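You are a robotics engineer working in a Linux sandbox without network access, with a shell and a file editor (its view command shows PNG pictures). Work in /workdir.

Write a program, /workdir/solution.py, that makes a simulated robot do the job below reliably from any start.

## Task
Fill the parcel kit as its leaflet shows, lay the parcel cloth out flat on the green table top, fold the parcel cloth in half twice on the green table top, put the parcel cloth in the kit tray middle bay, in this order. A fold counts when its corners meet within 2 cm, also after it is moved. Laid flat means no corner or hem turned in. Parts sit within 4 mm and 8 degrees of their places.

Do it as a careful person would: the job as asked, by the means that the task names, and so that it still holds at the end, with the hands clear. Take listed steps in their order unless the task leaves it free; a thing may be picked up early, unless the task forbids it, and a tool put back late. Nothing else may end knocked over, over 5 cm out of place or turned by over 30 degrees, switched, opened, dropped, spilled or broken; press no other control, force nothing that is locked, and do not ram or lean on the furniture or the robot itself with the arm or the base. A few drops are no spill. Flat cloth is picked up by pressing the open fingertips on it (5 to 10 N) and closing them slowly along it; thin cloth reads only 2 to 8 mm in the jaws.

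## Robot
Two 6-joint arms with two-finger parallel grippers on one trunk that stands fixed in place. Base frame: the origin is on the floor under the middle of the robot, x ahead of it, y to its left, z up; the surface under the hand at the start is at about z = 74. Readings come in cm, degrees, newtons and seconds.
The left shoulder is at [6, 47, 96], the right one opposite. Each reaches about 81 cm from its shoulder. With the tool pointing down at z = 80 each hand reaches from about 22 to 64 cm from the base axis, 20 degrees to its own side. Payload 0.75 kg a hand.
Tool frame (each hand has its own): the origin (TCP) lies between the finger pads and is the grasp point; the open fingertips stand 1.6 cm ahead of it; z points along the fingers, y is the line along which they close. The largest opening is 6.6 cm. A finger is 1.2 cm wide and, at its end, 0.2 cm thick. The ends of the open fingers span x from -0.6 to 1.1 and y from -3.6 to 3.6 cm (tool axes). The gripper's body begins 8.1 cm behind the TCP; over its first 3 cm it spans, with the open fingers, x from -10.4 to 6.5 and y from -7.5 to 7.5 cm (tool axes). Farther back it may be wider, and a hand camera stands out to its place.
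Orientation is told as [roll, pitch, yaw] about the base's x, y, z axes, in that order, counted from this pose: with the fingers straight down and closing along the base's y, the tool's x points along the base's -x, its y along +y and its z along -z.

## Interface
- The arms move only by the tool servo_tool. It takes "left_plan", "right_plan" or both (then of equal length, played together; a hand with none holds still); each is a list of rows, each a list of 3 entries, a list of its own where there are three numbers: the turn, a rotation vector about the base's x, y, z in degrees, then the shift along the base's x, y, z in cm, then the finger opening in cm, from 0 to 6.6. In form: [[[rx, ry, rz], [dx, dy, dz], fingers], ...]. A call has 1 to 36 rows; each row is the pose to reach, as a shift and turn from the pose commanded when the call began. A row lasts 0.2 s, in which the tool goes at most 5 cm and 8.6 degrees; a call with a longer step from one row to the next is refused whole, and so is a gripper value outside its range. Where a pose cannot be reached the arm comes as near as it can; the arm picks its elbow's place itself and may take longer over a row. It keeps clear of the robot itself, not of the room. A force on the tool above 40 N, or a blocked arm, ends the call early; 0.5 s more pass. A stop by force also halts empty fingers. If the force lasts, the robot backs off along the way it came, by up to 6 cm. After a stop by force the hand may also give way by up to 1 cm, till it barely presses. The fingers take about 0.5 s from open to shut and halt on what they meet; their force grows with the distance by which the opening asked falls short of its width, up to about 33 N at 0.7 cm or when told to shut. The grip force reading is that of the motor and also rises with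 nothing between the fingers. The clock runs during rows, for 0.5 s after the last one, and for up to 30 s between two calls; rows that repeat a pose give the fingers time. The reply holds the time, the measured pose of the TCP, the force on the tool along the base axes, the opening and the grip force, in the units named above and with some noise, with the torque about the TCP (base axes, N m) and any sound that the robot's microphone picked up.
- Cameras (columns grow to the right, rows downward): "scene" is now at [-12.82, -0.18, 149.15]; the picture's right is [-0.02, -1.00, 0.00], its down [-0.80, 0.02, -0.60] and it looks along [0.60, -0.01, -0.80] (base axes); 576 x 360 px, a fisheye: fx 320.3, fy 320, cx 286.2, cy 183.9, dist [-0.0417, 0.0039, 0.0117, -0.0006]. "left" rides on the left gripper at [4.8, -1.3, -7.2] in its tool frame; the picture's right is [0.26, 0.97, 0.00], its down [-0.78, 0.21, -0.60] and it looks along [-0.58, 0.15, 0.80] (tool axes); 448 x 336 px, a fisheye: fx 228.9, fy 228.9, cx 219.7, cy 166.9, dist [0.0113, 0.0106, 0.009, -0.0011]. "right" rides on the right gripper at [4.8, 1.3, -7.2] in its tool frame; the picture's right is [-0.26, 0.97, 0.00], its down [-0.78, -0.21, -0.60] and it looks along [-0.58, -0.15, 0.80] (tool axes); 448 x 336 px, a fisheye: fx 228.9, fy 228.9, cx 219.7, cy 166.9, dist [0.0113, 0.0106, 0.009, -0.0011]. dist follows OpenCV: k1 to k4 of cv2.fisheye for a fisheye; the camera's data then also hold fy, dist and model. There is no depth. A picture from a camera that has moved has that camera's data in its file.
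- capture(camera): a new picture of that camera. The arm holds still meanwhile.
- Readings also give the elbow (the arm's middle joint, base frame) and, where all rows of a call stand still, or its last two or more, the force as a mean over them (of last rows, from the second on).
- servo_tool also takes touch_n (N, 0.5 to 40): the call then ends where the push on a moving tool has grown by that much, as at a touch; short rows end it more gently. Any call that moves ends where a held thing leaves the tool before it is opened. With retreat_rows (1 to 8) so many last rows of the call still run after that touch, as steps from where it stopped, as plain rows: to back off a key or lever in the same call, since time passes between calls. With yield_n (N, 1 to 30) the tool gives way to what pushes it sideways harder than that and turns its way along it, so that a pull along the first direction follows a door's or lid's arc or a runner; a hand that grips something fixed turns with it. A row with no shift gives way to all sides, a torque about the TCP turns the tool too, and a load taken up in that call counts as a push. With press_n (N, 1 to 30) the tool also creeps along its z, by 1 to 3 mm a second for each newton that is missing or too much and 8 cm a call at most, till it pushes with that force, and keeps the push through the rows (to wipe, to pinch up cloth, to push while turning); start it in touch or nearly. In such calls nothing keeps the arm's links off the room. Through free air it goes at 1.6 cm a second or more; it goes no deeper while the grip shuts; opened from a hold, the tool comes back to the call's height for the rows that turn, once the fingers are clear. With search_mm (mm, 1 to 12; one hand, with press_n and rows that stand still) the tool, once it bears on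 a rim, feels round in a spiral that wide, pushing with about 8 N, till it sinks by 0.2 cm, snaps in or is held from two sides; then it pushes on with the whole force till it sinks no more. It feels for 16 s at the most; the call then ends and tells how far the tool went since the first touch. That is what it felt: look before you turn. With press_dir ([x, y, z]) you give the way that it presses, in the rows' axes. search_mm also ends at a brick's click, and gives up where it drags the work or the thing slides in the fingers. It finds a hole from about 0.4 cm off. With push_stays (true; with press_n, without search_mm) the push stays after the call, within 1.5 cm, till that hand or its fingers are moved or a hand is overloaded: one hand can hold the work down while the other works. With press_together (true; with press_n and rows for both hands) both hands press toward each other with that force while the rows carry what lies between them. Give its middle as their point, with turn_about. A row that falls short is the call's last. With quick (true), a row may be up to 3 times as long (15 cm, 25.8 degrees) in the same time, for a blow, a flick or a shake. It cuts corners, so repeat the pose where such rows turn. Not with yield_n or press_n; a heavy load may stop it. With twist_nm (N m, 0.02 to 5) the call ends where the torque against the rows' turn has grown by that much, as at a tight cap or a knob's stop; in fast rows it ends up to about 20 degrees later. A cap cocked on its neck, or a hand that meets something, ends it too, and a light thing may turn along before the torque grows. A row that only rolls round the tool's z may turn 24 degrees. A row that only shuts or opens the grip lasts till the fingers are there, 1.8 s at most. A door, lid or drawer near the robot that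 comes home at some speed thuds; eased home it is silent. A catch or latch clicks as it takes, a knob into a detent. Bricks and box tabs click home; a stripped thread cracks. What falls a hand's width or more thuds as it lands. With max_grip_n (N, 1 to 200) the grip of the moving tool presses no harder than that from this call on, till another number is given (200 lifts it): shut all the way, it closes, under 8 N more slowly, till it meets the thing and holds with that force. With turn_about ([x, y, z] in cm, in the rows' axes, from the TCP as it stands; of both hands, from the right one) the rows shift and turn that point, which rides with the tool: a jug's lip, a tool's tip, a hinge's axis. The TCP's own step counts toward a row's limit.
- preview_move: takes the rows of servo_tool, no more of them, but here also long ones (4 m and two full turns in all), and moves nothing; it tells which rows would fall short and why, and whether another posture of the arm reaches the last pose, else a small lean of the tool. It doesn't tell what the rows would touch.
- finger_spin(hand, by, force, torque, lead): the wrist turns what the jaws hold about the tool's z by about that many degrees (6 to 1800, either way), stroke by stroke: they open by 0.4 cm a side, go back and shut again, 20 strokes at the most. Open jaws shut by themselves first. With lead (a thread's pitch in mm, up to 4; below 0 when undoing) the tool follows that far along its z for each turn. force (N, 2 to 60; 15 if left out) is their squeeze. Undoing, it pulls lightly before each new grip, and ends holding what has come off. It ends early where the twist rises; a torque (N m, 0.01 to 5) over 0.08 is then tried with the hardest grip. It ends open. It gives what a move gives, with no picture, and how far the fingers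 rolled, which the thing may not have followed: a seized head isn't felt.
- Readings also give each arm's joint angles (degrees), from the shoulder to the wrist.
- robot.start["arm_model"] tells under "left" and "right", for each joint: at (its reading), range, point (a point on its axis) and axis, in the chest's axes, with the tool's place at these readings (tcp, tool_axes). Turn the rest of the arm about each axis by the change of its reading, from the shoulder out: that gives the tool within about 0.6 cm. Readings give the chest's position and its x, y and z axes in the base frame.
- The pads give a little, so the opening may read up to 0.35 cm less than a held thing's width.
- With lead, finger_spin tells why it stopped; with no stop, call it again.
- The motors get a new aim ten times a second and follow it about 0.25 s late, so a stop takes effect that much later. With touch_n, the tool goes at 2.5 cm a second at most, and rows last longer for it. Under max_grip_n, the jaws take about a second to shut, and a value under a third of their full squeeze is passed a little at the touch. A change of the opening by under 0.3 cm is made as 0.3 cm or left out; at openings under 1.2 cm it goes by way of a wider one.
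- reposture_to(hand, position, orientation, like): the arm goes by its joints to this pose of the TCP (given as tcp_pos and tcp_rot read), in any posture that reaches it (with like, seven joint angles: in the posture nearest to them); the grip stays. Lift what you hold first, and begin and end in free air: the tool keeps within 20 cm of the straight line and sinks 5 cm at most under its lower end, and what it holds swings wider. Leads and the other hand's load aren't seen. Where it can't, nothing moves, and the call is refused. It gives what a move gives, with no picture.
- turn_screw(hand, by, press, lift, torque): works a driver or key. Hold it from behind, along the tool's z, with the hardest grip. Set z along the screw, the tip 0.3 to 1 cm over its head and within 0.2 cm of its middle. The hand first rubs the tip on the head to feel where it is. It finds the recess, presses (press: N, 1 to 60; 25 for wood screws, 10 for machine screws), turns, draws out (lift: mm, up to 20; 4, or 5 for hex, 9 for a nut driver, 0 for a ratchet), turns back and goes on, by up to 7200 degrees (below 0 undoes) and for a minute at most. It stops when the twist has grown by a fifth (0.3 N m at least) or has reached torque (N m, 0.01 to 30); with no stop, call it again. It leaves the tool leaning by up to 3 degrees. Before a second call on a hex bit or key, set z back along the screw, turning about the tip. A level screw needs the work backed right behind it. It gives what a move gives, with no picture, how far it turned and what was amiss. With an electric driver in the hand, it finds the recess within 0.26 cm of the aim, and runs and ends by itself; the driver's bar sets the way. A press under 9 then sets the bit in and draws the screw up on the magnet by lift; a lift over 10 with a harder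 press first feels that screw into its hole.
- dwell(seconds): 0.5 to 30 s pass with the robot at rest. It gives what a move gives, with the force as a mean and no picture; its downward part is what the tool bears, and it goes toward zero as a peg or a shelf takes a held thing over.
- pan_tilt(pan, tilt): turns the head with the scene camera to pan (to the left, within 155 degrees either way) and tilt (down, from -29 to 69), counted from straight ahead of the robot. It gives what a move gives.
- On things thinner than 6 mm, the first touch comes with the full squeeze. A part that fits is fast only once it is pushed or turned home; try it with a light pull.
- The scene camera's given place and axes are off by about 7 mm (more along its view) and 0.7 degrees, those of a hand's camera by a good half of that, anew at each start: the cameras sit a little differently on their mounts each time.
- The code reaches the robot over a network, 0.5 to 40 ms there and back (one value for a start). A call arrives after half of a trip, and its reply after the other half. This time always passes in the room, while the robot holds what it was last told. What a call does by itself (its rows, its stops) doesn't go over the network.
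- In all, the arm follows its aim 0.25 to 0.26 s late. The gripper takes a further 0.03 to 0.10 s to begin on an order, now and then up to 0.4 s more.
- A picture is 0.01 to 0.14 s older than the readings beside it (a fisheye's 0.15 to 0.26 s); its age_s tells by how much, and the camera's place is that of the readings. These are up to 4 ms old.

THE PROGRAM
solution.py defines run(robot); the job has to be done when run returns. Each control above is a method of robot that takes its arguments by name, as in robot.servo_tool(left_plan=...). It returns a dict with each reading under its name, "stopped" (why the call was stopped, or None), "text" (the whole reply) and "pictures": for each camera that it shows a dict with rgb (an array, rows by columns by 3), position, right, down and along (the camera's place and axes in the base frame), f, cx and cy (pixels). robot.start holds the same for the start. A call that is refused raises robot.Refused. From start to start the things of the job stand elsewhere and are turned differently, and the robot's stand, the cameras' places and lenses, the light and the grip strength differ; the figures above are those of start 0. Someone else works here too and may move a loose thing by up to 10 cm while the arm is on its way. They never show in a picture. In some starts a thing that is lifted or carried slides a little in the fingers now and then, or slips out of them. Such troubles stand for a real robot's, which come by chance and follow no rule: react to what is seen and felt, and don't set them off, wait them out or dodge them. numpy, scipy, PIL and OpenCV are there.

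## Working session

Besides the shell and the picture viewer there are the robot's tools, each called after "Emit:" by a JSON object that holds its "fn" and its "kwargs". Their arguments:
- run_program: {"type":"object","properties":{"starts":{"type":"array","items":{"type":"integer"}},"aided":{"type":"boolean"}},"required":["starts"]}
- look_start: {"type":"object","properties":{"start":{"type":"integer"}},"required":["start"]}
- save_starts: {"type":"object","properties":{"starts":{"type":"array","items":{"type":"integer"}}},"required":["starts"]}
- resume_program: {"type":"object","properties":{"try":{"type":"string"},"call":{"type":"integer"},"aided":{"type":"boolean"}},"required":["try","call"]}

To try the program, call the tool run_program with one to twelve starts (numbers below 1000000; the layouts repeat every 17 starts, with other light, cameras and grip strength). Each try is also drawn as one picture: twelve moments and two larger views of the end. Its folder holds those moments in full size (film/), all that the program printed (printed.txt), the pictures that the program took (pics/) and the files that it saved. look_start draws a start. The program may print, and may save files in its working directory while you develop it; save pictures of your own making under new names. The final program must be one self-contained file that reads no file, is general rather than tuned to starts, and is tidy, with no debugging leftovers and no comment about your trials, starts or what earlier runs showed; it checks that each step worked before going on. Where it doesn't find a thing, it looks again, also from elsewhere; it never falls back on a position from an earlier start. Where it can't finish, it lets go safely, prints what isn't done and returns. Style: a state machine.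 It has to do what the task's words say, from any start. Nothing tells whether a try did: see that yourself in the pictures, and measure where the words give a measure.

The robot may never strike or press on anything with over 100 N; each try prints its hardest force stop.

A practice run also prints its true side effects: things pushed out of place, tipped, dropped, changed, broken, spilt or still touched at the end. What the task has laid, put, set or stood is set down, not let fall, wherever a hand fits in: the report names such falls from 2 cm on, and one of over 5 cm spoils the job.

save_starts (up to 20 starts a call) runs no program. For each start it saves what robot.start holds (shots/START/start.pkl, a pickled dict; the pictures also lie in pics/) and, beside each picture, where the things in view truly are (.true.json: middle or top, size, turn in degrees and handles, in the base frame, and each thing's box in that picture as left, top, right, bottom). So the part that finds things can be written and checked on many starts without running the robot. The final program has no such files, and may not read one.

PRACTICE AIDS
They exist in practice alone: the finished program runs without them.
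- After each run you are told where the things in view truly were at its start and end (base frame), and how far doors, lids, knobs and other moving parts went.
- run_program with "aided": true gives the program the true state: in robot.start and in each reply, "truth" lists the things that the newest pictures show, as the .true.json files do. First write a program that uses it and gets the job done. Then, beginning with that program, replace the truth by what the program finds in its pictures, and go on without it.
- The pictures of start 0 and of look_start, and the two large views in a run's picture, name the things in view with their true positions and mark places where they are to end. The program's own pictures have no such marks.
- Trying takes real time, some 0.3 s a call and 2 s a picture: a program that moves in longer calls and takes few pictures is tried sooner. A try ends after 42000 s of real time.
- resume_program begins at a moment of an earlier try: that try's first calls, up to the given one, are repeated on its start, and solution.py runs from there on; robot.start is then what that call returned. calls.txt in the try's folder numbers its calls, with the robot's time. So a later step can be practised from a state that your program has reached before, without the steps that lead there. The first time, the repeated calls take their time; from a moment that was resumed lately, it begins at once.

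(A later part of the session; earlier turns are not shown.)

```bash
cd /workdir; python3 dev/rounds.py 015 "[34,35,36,37,39,41,42,44,46,47,48,50]" | cut -c1-150 | awk '/==/{n=0;print;next} /FOLD/{n=9} {n++; if(n<=5)print}'; python3 dev/rounds.py 014 "[17,18,19,20,21,22,24,25,26,28,29,31]" | cut -c1-150 | awk '/==/{n=0;print;next} /FOLD/{n=9} {n++; if(n<=4)print}'
```

```text
== 34
 -> [349] open 0.33  03 25 12 18 01 12 32 22 z 0.1 0.0 0.0 0.0 minx 35.4
 c0@0.1/47 c3@0.2/54 w span 36.8 s+1 len 26 -> [390] open 0.85  03 40 12 42 01 20 32 29 z 1.3 0.0 0.0 0.2 minx 18.1
 c1@0.1/63 c2@0.2/55 w span 37.6 s-1 len 26 -> [422] open 0.98  03 40 12 40 01 28 32 29 z 1.0 0.0 0.6 0.1 minx 18.2
== 35
 -> [335] open 0.29  03 14 12 14 01 13 32 22 z 0.0 0.0 0.0 0.0 minx 40.5
 c0@5.2/05 c3@0.2/46 !a move was stopped: stopped in row 11 (left  -> [353] open 0.29  03 16 12 14 01 13 32 23 z 0.3 0.0 0.0 0.0 minx 40.9
 c0@3.8/01 c3@0.3/64 w w span 35.1 s+1 len 26 -> [405] open 0.77  03 37 12 41 01 13 32 30 z 0.0 0.0 0.0 0.0 minx 23.0
 c1@0.2/66 c3@0.2/50 w span 41.9 s+1 len 23 -> [431] open 0.58  03 39 12 39 01 26 32 29 z 0.0 1.5 0.0 0.0 minx 24.4
 c2@0.2/36 c3@0.2/36 w span 23.9 s-1 len 38 -> [466] open 0.74  03 32 12 31 01 29 32 29 z -9.6 -10.1 0.8 0.4 minx 21.9
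== 36
 -> [334] open 0.31  03 19 12 16 01 15 32 19 z 0.0 0.0 0.0 0.2 minx 37.6
 c0@5.4/05 c3@0.1/63 !a move was stopped: stopped in row 11 (left  -> [352] open 0.32  03 20 12 15 01 15 32 20 z 0.0 0.0 0.0 0.4 minx 38.0
 c0@0.3/07 c3@0.2/53 !a move was stopped: stopped in row 10 (left  -> [370] open 0.34  03 20 12 15 01 16 32 20 z 0.5 0.0 0.0 0.1 minx 37.7
 c0@5.2/03 c3@0.2/75 w w span 35.8 s+1 len 26 -> [420] open 0.92  03 40 12 41 01 25 32 29 z -4.9 0.0 0.0 0.0 minx 15.0
 c1@0.5/63 c2@0.1/74 w span 37.6 s-1 len 26 -> [447] open 0.88  03 41 12 37 01 23 32 24 z 0.0 0.0 0.6 0.0 minx 24.2
== 37
 -> [329] open 0.35  03 24 12 15 01 14 32 27 z 0.0 0.0 0.0 0.0 minx 36.2
 c0@4.1/07 c3@0.2/60 w w span 35.9 s+1 len 26 -> [376] open 0.97  03 40 12 41 01 28 32 29 z 0.0 0.0 0.0 0.3 minx 17.6
== 39
 -> [320] open 0.27  03 16 12 17 01 12 32 20 z 0.0 1.7 0.0 0.0 minx 37.4
 c0@5.9/04 c3@0.3/67 w span 36.9 s+1 len 26 -> [365] open 0.78  03 35 12 38 01 16 32 25 z 0.0 0.0 0.0 0.0 minx 17.2
 c0@2.4/01 c3@0.4/78 w span 34.8 s+1 len 26 -> [397] open 0.92  03 40 12 42 01 22 32 29 z 0.0 0.0 0.0 0.2 minx 18.0
 c1@0.0/74 c2@0.1/86 w span 38.5 s-1 len 26 -> [429] open 0.97  03 40 12 41 01 24 32 29 z 0.0 0.2 0.3 0.3 minx 18.4
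 c1@0.4/81 c2@0.5/62 w span 37.7 s-1 len 26 -> [461] open 0.97  03 41 12 41 01 29 32 29 z 0.0 0.0 0.7 0.3 minx 18.5
== 41
 -> [330] open 0.32  03 21 12 16 01 12 32 20 z 0.0 0.3 0.0 0.0 minx 37.7
 c0@5.4/08 c3@0.3/31 !a move was stopped: stopped in row 9 (left h -> [348] open 0.34  03 22 12 16 01 13 32 21 z 0.5 0.2 0.0 0.1 minx 37.9
 c0@4.0/03 c3@0.5/46 w span 36.4 s+1 len 26 -> [384] open 0.92  03 35 12 41 01 26 32 29 z 0.5 0.0 0.0 0.2 minx 20.0
 c1@0.2/71 c2@0.3/62 !a move was stopped: stopped in row 11 (left  -> [401] open 0.93  03 36 12 41 01 27 32 29 z 0.5 0.0 0.3 0.3 minx 19.6
 c1@0.3/74 c2@0.2/77 w span 37.1 s-1 len 26 -> [428] open 0.91  03 41 12 41 01 28 32 24 z 1.0 0.2 0.3 0.0 minx 22.2
== 42
 -> [316] open 0.34  03 19 12 18 01 12 32 20 z 0.0 0.2 0.0 0.0 minx 41.1
 c0@0.1/31 c3@0.3/64 w w span 36.9 s+1 len 26 -> [365] open 0.97  03 41 12 41 01 29 32 29 z 0.5 0.0 0.0 -0.1 minx 20.3
 c1@0.2/74 c2@0.6/56 w w span 36.8 s-1 len 26 -> [403] open 0.99  03 41 12 41 01 29 32 30 z 0.3 0.2 0.5 0.0 minx 20.5
== 44
 -> [348] open 0.34  03 20 12 16 01 13 32 24 z 0.0 0.0 0.0 0.0 minx 36.1
 c0@5.4/29 c3@0.1/57 w w span 34.8 s+1 len 26 -> [396] open 0.82  03 38 12 41 01 20 32 29 z 3.1 0.0 0.0 0.0 minx 18.2
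 c1@0.3/60 c2@0.0/77 w span 37.6 s-1 len 26 -> [428] open 0.98  03 40 12 41 01 28 32 29 z 1.3 0.2 0.5 0.0 minx 19.0
 c1@0.5/82 c2@0.2/41 !a move was stopped: stopped in row 9 (left h -> [450] open 0.96  03 41 12 40 01 28 32 29 z 1.2 0.2 0.6 0.0 minx 19.4
 c1@0.3/63 c2@0.6/28 w span 37.8 s-1 len 26 -> [482] open 0.99  03 41 12 41 01 28 32 29 z 1.3 0.3 0.6 0.0 minx 20.0
== 46
 -> [302] open 0.33  03 20 12 15 01 12 32 23 z 0.0 0.0 0.0 0.0 minx 46.5
 c0@5.6/39 c3@0.1/64 w !a move was stopped: stopped in row 4 (right  -> [336] open 0.23  03 18 12 8 01 22 32 8 z 0.4 1.0 0.0 0.0 minx 25.6
 c2@8.3/25 c0@0.2/28 w span 41.7 s+1 len 23 -> [384] open 0.58  03 38 12 32 01 23 32 29 z 0.7 1.0 0.0 0.0 minx 24.6
 FETCH w -> [408] open 0.53  03 30 12 32 01 16 32 29 z 0.5 1.0 0.0 0.0 minx 24.5
 c3@0.0/51 c0@4.2/01 w w span 37.2 s-1 len 26 -> [448] open 0.93  03 39 12 40 01 26 32 29 z 0.6 0.0 0.0 0.0 minx 22.9
== 47
 -> [297] open 0.32  03 20 12 14 01 13 32 17 z 0.0 0.0 0.0 0.0 minx 40.2
 c0@5.3/24 c2@3.5/50 w span 41.6 s-1 len 23 -> [333] open 0.55  03 37 12 40 01 21 32 21 z 0.1 0.7 0.2 0.7 minx 24.6
 c0@2.3/18 c2@4.5/07 w span 42.1 s-1 len 23 -> [357] open 0.57  03 39 12 41 01 21 32 21 z 0.6 1.0 0.0 0.8 minx 27.7
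 c0@4.7/20 c2@5.0/03 !a move was stopped: stopped in row 8 (left h -> [373] open 0.56  03 39 12 41 01 21 32 21 z 0.6 1.0 0.0 0.8 minx 27.7
 c0@4.8/31 c2@5.2/17 w span 41.3 s-1 len 23 -> [400] open 0.54  03 41 12 41 01 23 32 20 z 0.4 1.0 0.0 0.7 minx 23.7
== 48
 -> [397] open 0.31  03 17 12 14 01 13 32 25 z 0.0 1.0 0.0 0.3 minx 36.7
 c0@5.2/49 c2@0.2/66 w span 41.8 s-1 len 23 -> [435] open 0.59  03 39 12 40 01 22 32 28 z 1.0 0.6 1.0 0.0 minx 25.9
 c0@3.8/04 c2@0.4/04 w span 42.4 s-1 len 23 -> [459] open 0.58  03 40 12 40 01 23 32 28 z 0.1 0.6 0.0 0.0 minx 24.9
 c0@4.4/02 c2@2.9/19 w span 42.3 s-1 len 23 -> [482] open 0.55  03 38 12 40 01 22 32 27 z 0.7 0.6 0.0 0.0 minx 24.4
 c1@0.6/37 c2@0.6/12 w span 36.5 s+1 len 26 !the hands cannot carry the cloth that way -> [505] open 0.32  03 21 12 38 01 14 32 25 z 0.0 1.0 0.0 0.6 m
== 50
 -> [333] open 0.30  03 18 12 16 01 13 32 21 z 0.0 0.7 0.0 0.0 minx 41.9
 c0@5.3/31 c3@0.1/64 w w span 36.0 s+1 len 26 -> [381] open 0.95  03 40 12 41 01 26 32 29 z -4.0 0.0 0.0 0.3 minx 19.8
 c1@0.2/76 c2@0.1/73 w w span 38.6 s-1 len 26 -> [414] open 0.98  03 42 12 40 01 28 32 29 z 0.4 0.2 0.7 0.1 minx 22.4
== 17
 -> [346] open 0.33  03 25 12 18 01 12 32 22 z 0.1 0.0 0.0 0.0 minx 35.2
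== 18
 -> [243] open 0.29  03 14 12 14 01 13 32 22 z 0.0 0.0 0.0 0.0 minx 40.5
 c1@7.8/06 c3@0.3/42 w w span 32.7 s+1 len 52 -> [286] open 0.60  03 29 12 34 01 16 32 28 z 0.0 0.0 0.0 0.4 minx 21.0
 c1@9.8/06 c3@0.5/41 w span 40.0 s+1 len 48 -> [309] open 0.59  03 38 12 37 01 11 32 28 z 0.0 0.0 0.0 0.9 minx 25.2
 c0@14.8/03 c3@5.9/50 w span 14.0 s+1 len 48 -> [337] open 0.38  03 32 12 18 01 2 32 26 z 0.1 0.0 0.3 0.1 minx 25.7
== 19
 -> [327] open 0.31  03 19 12 16 01 15 32 19 z 0.0 0.0 0.0 0.2 minx 37.6
 c0@0.3/09 c3@0.2/67 w span 23.2 s+1 len 48 -> [355] open 0.51  03 25 12 17 01 24 32 27 z 0.3 0.0 0.0 0.1 minx 23.2
 c1@7.3/28 c2@0.1/58 w span 22.4 s-1 len 48 -> [378] open 0.45  03 28 12 25 01 22 32 20 z 0.1 0.9 0.0 0.0 minx 22.5
 c0@8.5/16 c3@0.2/44 w span 30.4 s+1 len 48 -> [409] open 0.79  03 36 12 35 01 18 32 28 z 0.0 0.0 0.3 0.2 minx 23.8
== 20
 -> [303] open 0.36  03 25 12 15 01 14 32 27 z 0.3 0.0 0.0 0.0 minx 37.1
 c0@0.4/37 c3@0.1/51 w span 36.9 s+1 len 50 -> [331] open 0.98  03 41 12 42 01 28 32 29 z 0.4 0.0 0.0 0.1 minx 20.8
 c1@0.4/33 c2@0.2/58 w w span 37.2 s-1 len 50 -> [357] open 0.96  03 41 12 39 01 29 32 29 z 0.3 0.0 0.7 0.1 minx 20.6
 c0@0.6/47 c3@0.2/57 w w span 36.4 s+1 len 50 -> [383] open 0.93  03 40 12 41 01 29 32 27 z 0.4 0.0 0.5 0.7 minx 20.1
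== 21
 -> [292] open 0.32  03 17 12 18 01 12 32 24 z 0.0 0.0 0.0 0.1 minx 43.6
 FETCH w -> [315] open 0.64  03 36 12 30 01 15 32 29 z 1.1 0.0 0.0 0.1 minx 26.3
 c0@1.2/09 c3@0.3/32 w w span 32.7 s+1 len 52 -> [346] open 0.94  03 39 12 42 01 28 32 28 z 1.0 0.0 0.0 0.0 minx 21.1
 c1@0.1/70 c2@0.3/65 w w span 37.2 s-1 len 52 -> [374] open 0.97  03 41 12 40 01 28 32 29 z 0.7 0.0 0.6 0.0 minx 21.6
== 22
 -> [343] open 0.27  03 16 12 17 01 12 32 20 z 0.0 1.7 0.0 0.0 minx 37.4
 c0@5.8/04 c3@0.2/61 w span 36.9 s+1 len 48 -> [382] open 0.94  03 37 12 42 01 28 32 29 z 0.0 0.0 0.0 0.1 minx 15.3
 c1@0.1/74 c2@0.7/80 w w span 37.8 s-1 len 48 -> [414] open 0.97  03 41 12 40 01 29 32 29 z 0.2 0.0 0.7 0.0 minx 17.7
== 24
 -> [340] open 0.32  03 20 12 16 01 12 32 20 z 0.0 0.3 0.0 0.0 minx 37.7
 c0@0.3/12 c3@0.2/47 w span 21.7 s+1 len 48 -> [364] open 0.62  03 25 12 35 01 10 32 28 z 0.5 0.0 0.0 1.2 minx 25.0
 c1@0.2/56 c2@0.1/59 w w span 36.8 s-1 len 51 -> [394] open 0.96  03 41 12 39 01 28 32 29 z 0.8 0.3 0.4 0.0 minx 21.5
 c1@1.0/43 c2@0.3/70 w span 36.1 s-1 len 51 -> [416] open 0.96  03 41 12 40 01 28 32 29 z 0.8 0.0 0.8 0.0 minx 21.3
== 25
 -> [308] open 0.34  03 19 12 19 01 12 32 20 z 0.0 0.2 0.0 0.0 minx 41.0
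 c0@0.1/25 c3@0.2/64 w !a move was stopped: stopped in row 4 (right  -> [350] open 0.25  03 15 12 10 01 8 32 4 z 0.0 0.0 0.0 1.3 minx 27.4
 c2@1.0/44 c1@10.9/01 w span 22.4 s+1 len 48 -> [376] open 0.28  03 14 12 19 01 10 32 14 z 0.7 0.7 0.3 0.5 minx 32.9
 c2@0.2/66 c0@0.8/53 w span 48.2 s-1 len 48 -> [410] open 0.48  03 37 12 38 01 28 32 25 z 0.4 0.0 1.0 0.0 minx 26.0
== 26
 -> [310] open 0.30  03 19 12 12 01 14 32 20 z 0.1 0.0 0.0 0.0 minx 38.2
== 28
 -> [379] open 0.31  03 20 12 13 01 14 32 24 z 0.0 0.0 0.0 0.0 minx 36.1
 c0@5.6/28 c2@0.2/71 w span 46.7 s-1 len 48 !the hands cannot carry the cloth that way -> [416] open 0.39  03 35 12 37 01 21 32 20 z 0.0 0.0 2.1 0.1 m
 c0@0.4/15 c2@1.5/03 w span 48.5 s+1 len 48 -> [440] open 0.44  03 37 12 37 01 24 32 26 z 3.1 0.0 1.2 1.2 minx 24.7
 c0@0.1/03 c3@1.6/14 w span 35.5 s-1 len 48 -> [467] open 0.54  03 40 12 31 01 26 32 29 z 0.3 0.5 0.0 0.3 minx 19.1
== 29
 -> [384] open 0.33  03 20 12 15 01 12 32 23 z 0.0 0.0 0.0 0.0 minx 46.6
 c0@5.2/21 c3@0.1/38 w w span 35.6 s+1 len 52 -> [426] open 0.92  03 39 12 42 01 24 32 29 z -4.4 0.0 0.0 1.0 minx 20.4
 c1@0.1/75 c2@0.2/78 w w span 37.0 s-1 len 52 -> [457] open 0.92  03 41 12 40 01 26 32 29 z 0.2 0.7 0.9 0.0 minx 21.5
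 c0@0.4/56 c3@0.4/43 w span 37.0 s+1 len 52 -> [479] open 0.96  03 40 12 41 01 29 32 29 z 0.6 0.7 0.4 0.1 minx 22.3
== 31
 -> [398] open 0.32  03 17 12 13 01 13 32 25 z 0.0 1.1 0.0 0.0 minx 36.7
 c0@5.6/32 c3@0.1/58 w w span 36.9 s+1 len 51 -> [441] open 0.96  03 40 12 41 01 28 32 29 z -1.0 0.0 0.0 0.0 minx 19.1Traceback (most recent call last):
  File "/workdir/dev/rounds.py", line 17, in <module>
    p=np.array(v[k:k+2]); dd=np.linalg.norm(C[:,:2]-p,axis=1); pair+=' c%d@%.1f/%02.0f'%(dd.argmin(),dd.min(),100*v[k+3])
                                                                                                                  ~^^^^^
IndexError: list index out of range
```

```bash
cd /workdir; sed -n '/def spread/,/def fetch/p' src_014/h_cloth.py; sed -n '/def trailing/,/^def upright/p' src_014/g_cloth.py | head -24;  echo ------015; sed -n '/def lay_out/,/def expect/p' src_015/h_cloth.py; sed -n '/def trailing/,/^def upright/p' src_015/g_cloth.py | head -24; sed -n '/def lay(/,/def release/p' src_014/g_cloth.py;  cat dev/s3.out
```

```text
    def spread(self):
        """Lifts two corners, stretches the cloth between them and lays it down trailing."""
        rig, hands = self.rig, self.hands
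        self.rounds += 1
        choice = self.choose()
        if not choice or self.rounds % 6 == 0:
            return "fetch"
        grabs, plan, sense = choice
        self.approach(grabs, plan[0])
        hands.take(plan[0], 4.2)
        self.finder.cloth.T = None
        hands.carry(plan[1:-1], 2.5)
        span = hands.stretch(plan[-2])
        long_side = 32.5 < span < 40
        sides = dict(zip(rig.arms, (span / 2 * Y, -span / 2 * Y)))
        if long_side:
            near = np.clip(self.board - SHORT - 4.4, self.finder.front + 1.3, max(22, self.finder.front + 1.3))
            far, length, slack, y = near + SHORT, SHORT - 2.3, 0.0, 2
        else:
            near, far, length, y = 24.0, min(self.board - 3.5, 48.5), 23.0, 1
            if span < 40:
                hands.carry(hands.onward({arm: [on_table((35, y), 44) + side] for arm, side in sides.items()}), 2.5)
                length = self.hang([apply(arm.tcp, PAD) for arm in rig.arms])
            slack = max(0, length + 2.3 - (far - near))
        end = on_table((near + 2.3 if sense > 0 else far - 2.3, y), 0.7)
        way = trailing(end, sense * X, length, 3.0 if sense > 0 else np.clip(near - 18.8, 1, 3), slack)
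        log('lay', span, sense, near, far, length, slack)  # DBG
        hands.carry(hands.onward({arm: way + side for arm, side in sides.items()}))
        hands.release(rig.arms, 5.0, TABLE + 0.05)
        self.tail = sense * X
        self.lengthwise = 90 if long_side else 0 if length > 35 and span > 22 else None
        self.expect(on_table(((near + far) / 2, y)), X * (far - near), Y * max(span + 4.5, 34))
        return "inspect"

    def expect(self, middle, one, other):
        """Notes a rectangle as the place where the cloth should now be."""
        shares = mesh(*[np.linspace(-0.54, 0.54, 7)] * 2)
        points = (middle + shares[np.abs(shares).max(1) > 0.5] @ (one, other))[:, :2]
        self.expected = np.maximum(points, (self.finder.front + 0.8, -np.inf))

    def fetch(self):
def trailing(end, away, length, drag, slack=0.0):
    """Stops that lay hanging cloth down so that it trails from end in the direction away.

    Its tail is first dragged a little; the slack is piled up halfway along.
    """
    shares, piled = np.array([[1.0, 1.0, 0.75, 0.5, 0.5, 0.25, 0.1, 0.0], [1, 1, 1, 1, 0, 0, 0, 0]])[..., None]
    length -= slack
    stops = (end + ((length + drag) * shares - 0.09 * length * np.sin(np.pi * shares)) * away
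             + (length * shares + slack * piled) * Z)
    stops[0] += 2.5 * Z
    return stops


def upright_yaw(T):
------015
    def lay_out(self, span, sense):
        """Lays down the cloth that hangs between the hands, trailing from them along x with this sense."""
        rig, hands, front = self.rig, self.hands, self.finder.front
        sides = dict(zip(rig.arms, (Y, -Y)))
        long_side = 32.5 < span < 40
        length = SHORT - 3 if span < 40 else 23.0
        if span <= 32.5:
            hands.carry(hands.onward({arm: [on_table((35, 4), 44) + span / 2 * side] for arm, side in sides.items()}), 2.5)
            length = self.hang([apply(arm.tcp, PAD) for arm in rig.arms])
        depth = min(length + 3, SHORT)
        near = np.clip(self.board - SHORT - 4.4, front + 1.3, max(22, front + 1.3)) + (SHORT - depth) / 2
        drag = 3.0 if sense > 0 else np.clip(near - 18.8, 1, 3)
        for back, aside in itertools.product((0, 1.5, 3.5), (0, -2.5, 3)):
            middle = on_table((near + depth / 2, max(9.3 if span > 32.5 else 6, self.wall + 8 + span / 2) + aside))
            end = middle - sense * (depth / 2 - 3 - back) * X
            way = trailing(end, sense * X, length, drag, length + 3 - depth)
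            draws = {arm: 1.5 * (sense * X - side) for arm, side in sides.items()}
            landings = {arm: Grab(end + span / 2 * side - draws[arm], upright_yaw(arm.tcp) + 90, 4.6, draws[arm], 30)
                        for arm, side in sides.items()}
            plan = hands.onward({arm: way + span / 2 * side for arm, side in sides.items()}, landings)
            if plan:
                break
        log('lay', span, sense, near, length, back, aside, plan and list(plan[-1].values()))  # DBG
        hands.lay(landings, plan)
        self.tail = sense * X
        self.lengthwise = 90 if long_side else 0 if length > 35 and span > 22 else None
        self.expect(middle, X * depth, Y * max(span + 6, 34))

    def expect(self, middle, one, other):
def trailing(end, away, length, drag, slack=0.0):
    """Stops that lay hanging cloth down so that it trails from just short of end in the direction away.

    Its tail is dragged a little; the slack is piled up halfway along.
    """
    shares, piled = np.array([[1.0, 1.0, 0.75, 0.5, 0.5, 0.25, 0.1], [1, 1, 1, 1, 0, 0, 0]])[..., None]
    length -= slack
    stops = (end + ((length + drag) * shares - 0.09 * length * np.sin(np.pi * shares)) * away
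             + (length * shares + slack * piled + 0.7) * Z)
    stops[0] += 2.5 * Z
    return stops


def upright_yaw(T):
start 0 True 5 1.8
start 2 True 5 1.8
```

```bash
cd /workdir; awk '/STATE fold/{f=1} f{print} /STATE inspect/{if(f) exit}' runs/016_start51/log.txt | grep -v "fold way" | cut -c1-250 | head -40; cat dev/s3.out
```

```text
[528 1002] STATE fold CHECKPOINT 528 47.01 -10.19 1001.70
[528 1002] fold plan (45 45) [29.5  10.64] ((P(45.70 24.40 75.60|x 132.5|z 0.000 0.000 -1.000) P(44.34 -7.13 75.60|x -137.5|z 0.000 0.000 -1.000)) (P(33.23 26.42 76.36|x 45.0|z 0.000 0.000 -1.000) P(33.23 -5.14 76.36|x -45.0|z 0.000 0.000 -1.000)))
[531 1007] gone 0.00
[531 1007] hover tip [49.6  28.32] None
[531 1007] hover tip [ 47.9  -11.37] [ 48.34 -11.28  74.  ]
[531 1007] TRUE before fold ((20.89 31.51 74.70) (48.71 29.00 74.10) (47.88 -11.21 74.80) (18.56 -9.10 74.60)) open 0.98 top 75.40 d01 27.9 d32 29.4 d03 40.7 d12 40.2 max 50.5
[532 1009] learn: outlier right [ 0.09  0.29 -0.68 -0.17  0.66  0.28]
[534 1012] pressed (([ 0.08 -0.08  0.23] [ 2.1 -0.3 15.2] 0.05 -0.35) ([0.02 0.01 0.05] [3.2 3.2 9.5] 0.11 -0.45))
[535 1015] stroked (([0.34 0.31 0.28] [ 7.6 -1.2  4.2] 0.24) ([ 0.62 -0.55  0.09] [-0.6 -5.6 10.3] 0.22))
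[536 1017] lifted 0 ((left 4.40 0.22) (right 4.40 0.22))
[538 1017] TRUE pinched ((21.20 30.81 74.70) (45.43 26.38 74.50) (45.16 -7.83 75.90) (19.57 -9.80 74.60)) open 0.93 top 78.00 d01 24.6 d32 25.7 d03 40.6 d12 34.2 max 45.5
[538 1017] widths (0.22 0.22) ([46.18 24.54 77.65] [45.52 -7.43 77.76])
[543 1022] corner [29.5  30.51] [27.81 31.78] [27.4  31.99 74.  ]
[543 1022] corner [29.5  -9.22] [26.68 -8.55] [26.81 -8.55 74.  ]
[543 1022] TRUE tail ((27.49 31.76 74.70) (45.22 27.98 83.80) (44.24 -5.33 85.10) (27.16 -8.55 74.60)) open 0.62 top 87.40 d01 20.3 d32 20.3 d03 40.3 d12 33.3 max 42.0
[547 1024] corner [27.4  31.99] [27.57 31.62] [27.36 31.8  74.  ]
[547 1024] corner [26.81 -8.55] [26.67 -7.91] [26.71 -8.2  74.  ]
[547 1024] TRUE tail ((27.49 31.76 74.70) (37.51 29.02 79.10) (36.53 -4.28 80.30) (27.26 -8.55 74.60)) open 0.48 top 82.50 d01 11.3 d32 11.7 d03 40.3 d12 33.3 max 40.3
[547 1024] close ((27.36 31.80) (26.71 -8.20)) (P(30.89 27.79 76.36|x 44.1|z 0.000 0.000 -1.000) P(30.37 -4.31 76.36|x -45.9|z 0.000 0.000 -1.000))
[548 1028] landed ([-0.09 -0.18 -0.04] [-0.13  0.22  0.14])
[551 1028] TRUE landing ((27.79 31.76 74.80) (33.32 27.70 74.30) (30.73 -4.22 74.60) (26.76 -8.25 74.60)) open 0.45 top 76.80 d01 6.9 d32 5.7 d03 40.0 d12 32.0 max 40.0
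[551 1028] widths (0.24 0.22) ([30.8  27.61 76.32] [30.23 -4.09 76.5 ])
[555 1035] TRUE opened ((27.79 31.66 74.80) (33.92 27.10 74.30) (31.53 -4.12 75.40) (26.56 -8.15 74.70)) open 0.47 top 76.60 d01 7.7 d32 6.4 d03 39.8 d12 31.3 max 39.8
[555 1035] widths (2.19 2.18) ([30.94 27.76 76.24] [30.28 -4.3  76.21])
[560 1040] TRUE skimmed ((27.21 28.35 74.60) (27.51 28.16 75.90) (22.35 -7.38 77.50) (23.18 -11.67 74.40)) open 0.49 top 77.50 d01 1.3 d32 5.4 d03 40.2 d12 35.9 max 40.2
[560 1040] widths (2.19 2.18) ([27.26 31.71 82.68] [26.58 -8.33 82.49])
[560 1040] wipe (left right) (P(30.98 27.69 75.60|x 44.1|z -0.018 0.019 -1.000) P(30.47 -4.21 75.60|x -45.9|z -0.019 -0.018 -1.000))
[563 1046] pressed (([ 0.07 -0.09  0.24] [ 2.9 -1.5 15.7] -1.20 -0.07) ([0.1  0.14 0.2 ] [-0.6  0.4  9. ] 1.24 -0.10))
[564 1051] stroked (([ 0.17 -0.16  0.27] [ 3.9 -3.7  2.5] 6.59) ([0.09 0.   0.2 ] [ 5.5  6.3 -0.6] 6.59))
[569 1055] TRUE wiped ((27.51 28.26 74.60) (27.71 28.06 75.70) (21.26 -9.09 76.90) (23.18 -12.17 74.20)) open 0.51 top 76.90 d01 1.1 d32 4.5 d03 40.7 d12 37.7 max 40.7
[569 1055] widths (6.58 6.58) ([29.22 29.61 82.74] [28.19 -6.5  82.61])
[569 1055] wipe (left right) (P(32.31 19.78 75.64|x -90.8|z -0.027 -0.069 -0.997) P(32.06 4.33 75.84|x -91.4|z -0.021 0.276 -0.961))
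[574 1070] pressed (([-0.05 -0.04  0.19] [ 0.8 -0.6 14.5] 1.62 4.10) ([-0.18  0.06  0.17] [-1.8 -1.2  9.4] 1.76 -15.92))
[575 1075] stroked (([ 0.3  -0.03  0.18] [ 4.7 -3.   1.9] 6.59) ([ 0.35 -0.16  0.16] [4.6 8.  2.3] 6.59))
[580 1078] TRUE wiped ((28.11 28.16 74.60) (28.22 27.86 75.70) (21.17 -9.39 76.80) (23.28 -12.17 74.20)) open 0.51 top 76.80 d01 1.1 d32 4.4 d03 40.6 d12 37.9 max 40.6
[580 1078] widths (6.59 6.59) ([29.47 19.59 82.69] [29.05  4.25 82.73])
[580 1078] did fold min 96.57
[580 1078] STATE inspect CHECKPOINT 580 29.84 4.05 1078.50
start 0 True 5 1.8
start 2 True 5 1.8
```

```bash
cd /workdir; cat src/d_rig.py; sed -n 205,262p src/b_vision.py
```

```text
# ---------------------------------------------------------------- the robot in its room

class Thing:
    """Something on the table or in a hand; T is None while its place is not known."""

    def __init__(self, shape, T=None):
        self.shape, self.T, self.placed = shape, T, False
        self.handled = 0

    def distance(self, points):
        return self.shape.distance(apply(inv(self.T), points))

    @property
    def middle(self):
        return apply(self.T, self.shape.length / 2 * Z) if isinstance(self.shape, Part) else pos(self.T)

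    @property
    def top(self):
        return TABLE + (27 if self.shape is LEAFLET else 10)

    @property
    def standing(self):
        return self.T[2, 2] > 0.9


class Rig:
    """Moves the arms clear of what is known to stand about, and takes pictures."""

    def __init__(self, robot):
        self.robot = robot
        self.arms = self.left, self.right = [Arm(name, robot.start) for name in ("left", "right")]
        self.things = []
        self.calibration = self.reference = None

    def other(self, arm):
        return self.left if arm is self.right else self.right

    def call(self, name, **arguments):
        try:
            reply = getattr(self.robot, name)(**arguments)
        except self.robot.Refused as refusal:
            raise Retry(f"{name} was refused: {refusal}")
        dbg.STATE['n'] += 1; dbg.STATE['t'] = reply.get('time', dbg.STATE['t']); dbg.STATE['truth'] = reply.get('truth') or dbg.STATE.get('truth')  # DBG
        if name == 'servo_tool' and reply['text'].split('time:')[0].strip(): log('TEXT', reply.get('stopped'), reply['text'].split('time:')[0][:300])  # DBG
        if "left_tcp_pos" in reply:
            for arm in self.arms:
                arm.read(reply)
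                if reply.get("stopped"):
                    arm.resync()
        return reply

    # ------------------------------------------------------------ moving

    def follow(self, paths, free=True, openings=None, cloth=None, **options):
        """Plays joint paths together, the fingers going evenly to any openings; free: nothing is to be touched.

        With cloth ("held" or "pressed") the move goes on after a finger has lost touch with it.
        """
        count = max(len(path) for path in paths.values()) + 1
        grips = {arm: np.full(count, arm.grip) for arm in paths}
        for arm, opening in (openings or {}).items():
            arm.grip = opening
            grips[arm] = np.interp(np.arange(count), (-1, count - 2), (arm.width, opening)).clip(0, OPEN)
        paths = {arm: np.vstack([path] + [path[-1]] * (count - len(path))) for arm, path in paths.items()}
        plans = {arm: arm.commands(path) for arm, path in paths.items()}
        starts, done = {arm: arm.joints for arm in paths}, 0
        while done < count:
            rows = {arm: self.rows(arm, poses[done:done + 36], grips[arm][done:]) for arm, poses in plans.items()}
            length = min(len(r) for r in rows.values())
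            reply = self.call("servo_tool", **{arm.name + "_plan": r[:length] for arm, r in rows.items()}, **options)
            slip = cloth and re.search(r"row (\d+).*left the tool", reply["stopped"] or "")
            if slip:
                for arm in paths if cloth == "pressed" else ():
                    arm.command = arm.fk(arm.q)
                done += max(1, min(int(slip[1]), length - 1))
                continue
            if reply["stopped"]:
                return reply["stopped"]
            for arm, r in rows.items():
                spin, shift, _ = r[length - 1]
                arm.command = pose(pos(arm.command) + shift, rot(spin) @ arm.command[:3, :3])
            done += length
            if any(norm(pos(arm.command) - pos(arm.fk(arm.q))) > 5 for arm in paths):
                for arm in paths:
                    arm.resync()
                return "the arm fell short"
        for arm, path in paths.items():
            if free:
                arm.learn(path[-1] - (path[-4] if count > 3 else starts[arm]))
        return None

    @staticmethod
    def rows(arm, poses, grips):
        """Servo rows to as many of these poses as one call can take."""
        rows, last = [], np.zeros(6)
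        for T, grip in zip(poses, grips):
            row = np.r_[rotvec(T[:3, :3] @ arm.command[:3, :3].T), pos(T) - pos(arm.command)]
            excess = max(norm(row[:3] - last[:3]) / 8.4, norm(row[3:] - last[3:]) / 4.9)
            if excess > 1 and rows:
                break
            last = row / max(excess, 1)
            rows.append([last[:3].tolist(), last[3:].tolist(), float(grip)])
        return rows

    def must(self, paths, **options):
        stopped = self.follow(paths, **options)
        if stopped:
            raise Retry(f"a move was stopped: {stopped}")

    def slide(self, arm, *poses, step=3.0, **options):
        """Moves the tool straight through these poses."""
        self.must({arm: self.way(arm, poses, step)}, **options)

    @staticmethod
    def way(arm, poses, step):
        path = np.vstack([arm.line(A, B, step) for A, B in zip([arm.tcp, *poses], poses)])
        if np.abs(np.diff(np.vstack([arm.joints, path]), axis=0)).max() > 40:
            raise Retry(f"the {arm.name} arm cannot go that way")
        return path

    def glide(self, stops, step=2.0, **options):
        """Moves the tools in step with each other, each straight through its list of poses."""
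        stops = {arm: [arm.tcp, *poses] for arm, poses in stops.items()}
        legs = {arm: [(A, pos(B) - pos(A), rotvec(B[:3, :3] @ A[:3, :3].T)) for A, B in zip(poses, poses[1:])]
                for arm, poses in stops.items()}
        rows = np.max([[max(norm(shift) / step, norm(spin) / 6, 1e-3) for _, shift, spin in own]
                       for own in legs.values()], 0)
        ends = np.r_[0, np.cumsum(rows)]
        moments = np.interp(eased(ends[-1]) * ends[-1], ends, np.arange(len(ends)))
        paths = {}
        for arm, own in legs.items():
            index = np.minimum(moments.astype(int), len(own) - 1)
            poses = [pose(pos(own[k][0]) + s * own[k][1], rot(s * own[k][2]) @ own[k][0][:3, :3])
                     for k, s in zip(index, moments - index)]
            paths[arm] = arm.ik(np.array(poses))[0]
            if np.abs(np.diff(np.vstack([arm.joints, paths[arm]]), axis=0)).max() > 40:
                raise Retry(f"the {arm.name} arm cannot go that way")
        self.must(paths, **options)

    def settle(self, arm, T, point=(0, 0, 0), within=0.06):
        """Corrects the last bit, until this point of the tool is over its place at T."""
        for _ in range(4):
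            miss = apply(arm.tcp, point) - apply(T, point)
            log('settle', miss) if VERBOSE else 0  # DBG
            if norm(miss * (1, 1, 0.3)) < within:
                return
            self.must({arm: arm.ik(T)[0][None]})

    def fingers(self, openings, force=200, step=OPEN):
        """Opens or shuts the fingers by so many cm a row; tells whether nothing stopped them."""
        for attempt in range(3):
            count = int(np.ceil(max(abs(opening - arm.width) for arm, opening in openings.items()) / step))
            plans = {}
            for arm, opening in openings.items():
                arm.grip = float(np.clip(opening, 0, OPEN))
                widths = np.r_[np.linspace(min(arm.width, OPEN), arm.grip, count + 1)[1:], arm.grip].clip(0)
                plans[arm.name + "_plan"] = [[[0, 0, 0], [0, 0, 0], width] for width in widths.tolist()]
            if not self.call("servo_tool", max_grip_n=force, **plans)["stopped"]:
                return attempt == 0
        raise Retry("the fingers keep being stopped")

    # ------------------------------------------------------------ keeping clear

    def clearance(self, arm, poses, opening=None, ignore=(), alone=False, loaded=False):
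        """For each tool pose, the arm's least distance from the things, the stand and the other arm."""
        centres, radii = arm.balls(poses, max(arm.width, arm.grip) if opening is None else opening)
        allowance = 2.0 * (radii == 0)
        if loaded and arm.load:
            skin = arm.load.shape.skin
            centres = np.concatenate([centres, apply(poses @ arm.held, skin)], -2)
            radii, allowance = (np.r_[values, np.zeros(len(skin))] for values in (radii, allowance))
        above = (centres[..., 2] - radii - TABLE + allowance).min(-1)
        gaps = box_distance(centres - np.mean(STAND, 0), (STAND[1] - STAND[0]) / 2)
        carried = [a.load for a in self.arms]
        for thing in self.things:
            if thing.T is not None and thing not in ignore and thing not in carried:
                near = centres[..., 2] - radii < thing.top + 4
                gaps[near] = np.minimum(gaps[near], thing.distance(centres[near]))
        least = np.minimum((gaps - radii).min(-1), above)
        other = self.other(arm)
        if not alone and norm(pos(other.tcp) - pos(other.park)) > 8:
            least = np.minimum(least, apart((centres, radii), other.balls(other.tcp, other.width)))
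        return least

    def effort(self, arm, poses, starts, opening, ignore):
        """What it costs to bring the tool from starts to poses; infinite where it cannot."""
        (q, margin), (q_start, margin_start) = arm.ik(poses), arm.ik(starts)
        margin = np.minimum(margin, margin_start)
        able = (margin > 1) & (np.abs(q - q_start).max(-1) < 60)
        gaps = np.full(len(poses), np.inf)
        for share in (0,) if starts is poses else (0, 0.25, 1):
            if able.any():
                ways = shifted(poses[able], share * (pos(starts) - pos(poses))[able])
                gaps[able] = np.minimum(gaps[able], self.clearance(arm, ways, opening, ignore, alone=True))
                able &= gaps > 0.05
        return np.where(able, 1.2 * np.maximum(0, 1.8 - gaps) ** 2 + np.maximum(0, 1 - margin / 10)
                        + np.abs(q[:, 5] - arm.joints[5]) / 250, np.inf)

    def route(self, arm, goal, ignore=()):
        """A joint path to the goal that keeps clear of everything."""
        here, end = arm.tcp, arm.ik(goal)[0]
        ends = self.clearance(arm, np.array([here, goal]), ignore=ignore, loaded=True)

        def raised(T, height):
            inward = np.arange(0, 13, 2)[:, None] * unit((arm.shoulder - pos(T)) * (1, 1, 0))
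            poses = shifted(T, (max(0, height - T[2, 3]) * Z + inward) * (height > T[2, 3]))
            return poses[(arm.ik(poses)[1] > -1).argmax()]

        def ways():
            yield arm.sweep(arm.joints, end)
            middles = [None] + [arm.ik(pose(arm.shoulder + turn(2, yaw) @ (out, 0, up), tool(yaw)))[0]
                                for out, up in ((28, 8), (22, 14)) for yaw in
                                heading(pos(np.array([here, goal])) - arm.shoulder)]
            for middle, height in itertools.product(middles, (89, 94, 99, 104, 110)):
                A, B = raised(here, height), raised(goal, height)
                stops, margins = arm.ik(np.array([A, B]))
                if margins.min() > -2:
                    stops = stops if middle is None else [stops[0], middle, stops[1]]
                    yield np.vstack([arm.line(here, A)] * int(A[2, 3] > here[2, 3])
                                    + [arm.sweep(a, b) for a, b in zip(stops, stops[1:])]
                                    + [arm.line(B, goal)] * int(B[2, 3] > goal[2, 3]))

        best = (-np.inf, None)
        for path in ways():
            fine = np.vstack([path, (path + np.vstack([arm.joints, path[:-1]])) / 2])
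            poses = arm.fk(fine)
            wanted = np.minimum(3.0, np.min([gap + 0.12 * norm(pos(poses) - pos(T))
                                             for gap, T in zip(ends, (here, goal))], 0))
            spare = (self.clearance(arm, poses, ignore=ignore, loaded=True) - wanted).min()
            if spare > -0.3:
                return path
            best = max(best, (spare, path), key=lambda entry: entry[0])
        log('route: tight', best[0], ends, here, goal)  # DBG
        if best[0] < -1.5:
            raise Retry(f"no free way for the {arm.name} arm")
        return best[1]

    def go(self, arm, goal, ignore=()):
        self.must({arm: self.route(arm, goal, ignore)})

    def go_all(self, goals):
        """Moves the arms to their goals, together where their ways keep apart."""
        if len(goals) == 2:
            try:
                paths = {arm: self.route(arm, goal) for arm, goal in goals.items()}
            except Retry:
                paths = None
            if paths:
                rows = np.arange(max(map(len, paths.values())))
                balls = [arm.balls(arm.fk(path[np.minimum(rows, len(path) - 1)]), OPEN) for arm, path in paths.items()]
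                if apart(*balls).min() > 3:
                    return self.must(paths)
        for arm in sorted(goals, key=lambda a: -self.clearance(a, goals[a][None])[0]):
            self.go(arm, goals[arm])

    def rise(self, arm):
        """Lifts the tool out from among the things."""
        T = arm.tcp
        if T[2, 3] < 88:
            way = unit(Z - T[:3, 2]) * (90 - T[2, 3])
            self.follow({arm: self.way(arm, [shifted(T, way)], 2.0)})

    def park(self, *arms):
        self.go_all({arm: arm.park for arm in arms if norm(pos(arm.tcp) - pos(arm.park)) > 3})

    # ------------------------------------------------------------ looking

    def picture(self, arm=None):
        """A view from this arm's camera, or from the head."""
        name = arm.name if arm else "scene"
        picture = self.call("capture", camera=name)["pictures"][name]
        if arm:
            view = View(picture, arm.tcp @ arm.mount, self.reference)
            view.arm, view.q = arm, arm.q
            view.hide_fingers(arm.tcp, arm.width)
            if arm.width > OPEN - 0.2:
                arm.sight = copy.copy(view)
                view.hidden = view.hidden.copy()
        else:
            self.calibration = self.calibration or Calibration(self.arms, camera_pose(picture))
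            view = View(picture, self.calibration.scene, self.reference)
            self.reference = view.reference
        for seen in self.arms:
            if seen is not arm:
                centres, radii = seen.balls(seen.tcp, seen.width)
                view.hide_balls(centres, np.maximum(radii, 0.5))
        return view

    def viewpoint(self, arm, target, distance, yaws=range(-165, 181, 15), pitches=(15, 0, 30, -15, -30, -45),
                  rolls=(0,), points=None):
        """A tool pose from which the camera has the target, and most of the points, in the free part of its picture."""
        angles = mesh(yaws, pitches, rolls)
        R = tool(*angles.T)
        poses = pose(target - R @ (distance * unit(np.array([-0.25, 0, 1])) + pos(arm.mount)), R)
        q, margin = arm.ik(poses)
        cost = (np.abs(q - arm.joints).max(1) / 90 + np.abs(angles[:, 1] - pitches[0]) / 30
                + 100 * (margin < 3) + 100 * (self.clearance(arm, poses, loaded=True) < 3))
        for k in np.flatnonzero(cost < 100) if points is not None else ():
            arm.sight.frame = poses[k] @ arm.mount
            cost[k] += 20 * (1 - arm.sight.sees(points).mean())
        return poses[cost.argmin()] if cost.min() < 100 else None


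def apart(one, two):
    """The least gap between two sets of balls."""
    (a, ra), (b, rb) = one, two
    square = (a * a).sum(-1)[..., None] + (b * b).sum(-1)[..., None, :] - 2 * a @ np.swapaxes(b, -1, -2)
    return (np.sqrt(np.maximum(square, 0)) - ra[:, None] - rb).min((-1, -2))


        """How far these spots lie outside its outline."""
        return box_distance(apply(inv(T), on_table(spots))[..., :2], self.half[:2])


class Block(Slab):
    """A foam block; holes are (x, half width, whether square)."""

    half = np.array([12.4, 2.6, 2.0])
    top = TABLE + 4
    width, squeeze, give = 5.2, 7, 2.2
    skin = mesh(np.linspace(-12.4, 12.4, 13), (-2.6, 2.6), (-4.0, 0.0))

    def __init__(self, name, materials, holes):
        self.name, self.materials, self.holes = name, materials, holes
        lines = box_edges(0, *self.half[:2])
        for x, size, square in holes:
            if square:
                lines += box_edges(x, size, size, -1, 0.0)
            else:
                radial = ring(int(15 * size))
                lines.append(np.hstack([x * X + size * radial, np.cross(Z, radial), -radial]))
        self.lines = np.vstack(lines)

    def squashed(self, width):
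        """The block as it looks between fingers that read this width."""
        block, share = copy.copy(self), min(1.0, (width + 0.12) / self.width)
        block.lines, block.skin = self.lines * np.tile((1, share, 1), 3), self.skin * (1, share, 1)
        return block

    def pattern(self, xy):
        beyond = (np.abs(xy) - self.half[:2]).max(-1)
        weights = np.where(beyond < 0, 1.0, np.where(beyond < 1.2, -1.0, 0.0))
        for x, size, _ in self.holes:
            weights[norm(xy - (x, 0)) < size] = -1.0
        return weights

    def evidence(self, view, chart, z):
        if "black" not in self.materials:
            return super().evidence(view, chart, z)
        brightness = view.logs()[..., 2] - view.reference[2]
        top = view.share(*self.materials) * np.clip((brightness + 1.25) / 0.3, 0.3, 1)
        values, seen = chart.draw(view, np.float32(top), z)
        return np.float32((2 * values - 1) * seen)

    def respond(self, view, T, profile, width):
        """How much each place along each profile looks like the rim of the top face."""
        inner = apply(T, self.lines[:, :3] - 0.35 * self.lines[:, 6:])
        seen = view.sees(inner)
        own = sample(view.share(*self.materials), view.pixel(inner))
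        colours = np.log(sample(view.rgb, view.pixel(inner)) + 8.0)
        if (seen & (own > 0.3)).sum() < 10:
            return np.zeros(profile(0).shape[:2])
        top = np.median(colours[seen & (own > 0.3)], 0)
        miss = np.log((profile(-3) + profile(-4) + profile(-5)) / 3 + 8) - top
        shade = miss.mean(-1)
        alike = np.exp(-0.5 * ((shade / 0.27) ** 2 + (norm(miss - shade[..., None]) / 0.09) ** 2))
        step = norm(profile(-1) + profile(-3) - profile(1) - profile(3)) / 2 / np.exp(top).mean()
        return alike * np.sqrt(step / 0.09) * 0.8
```

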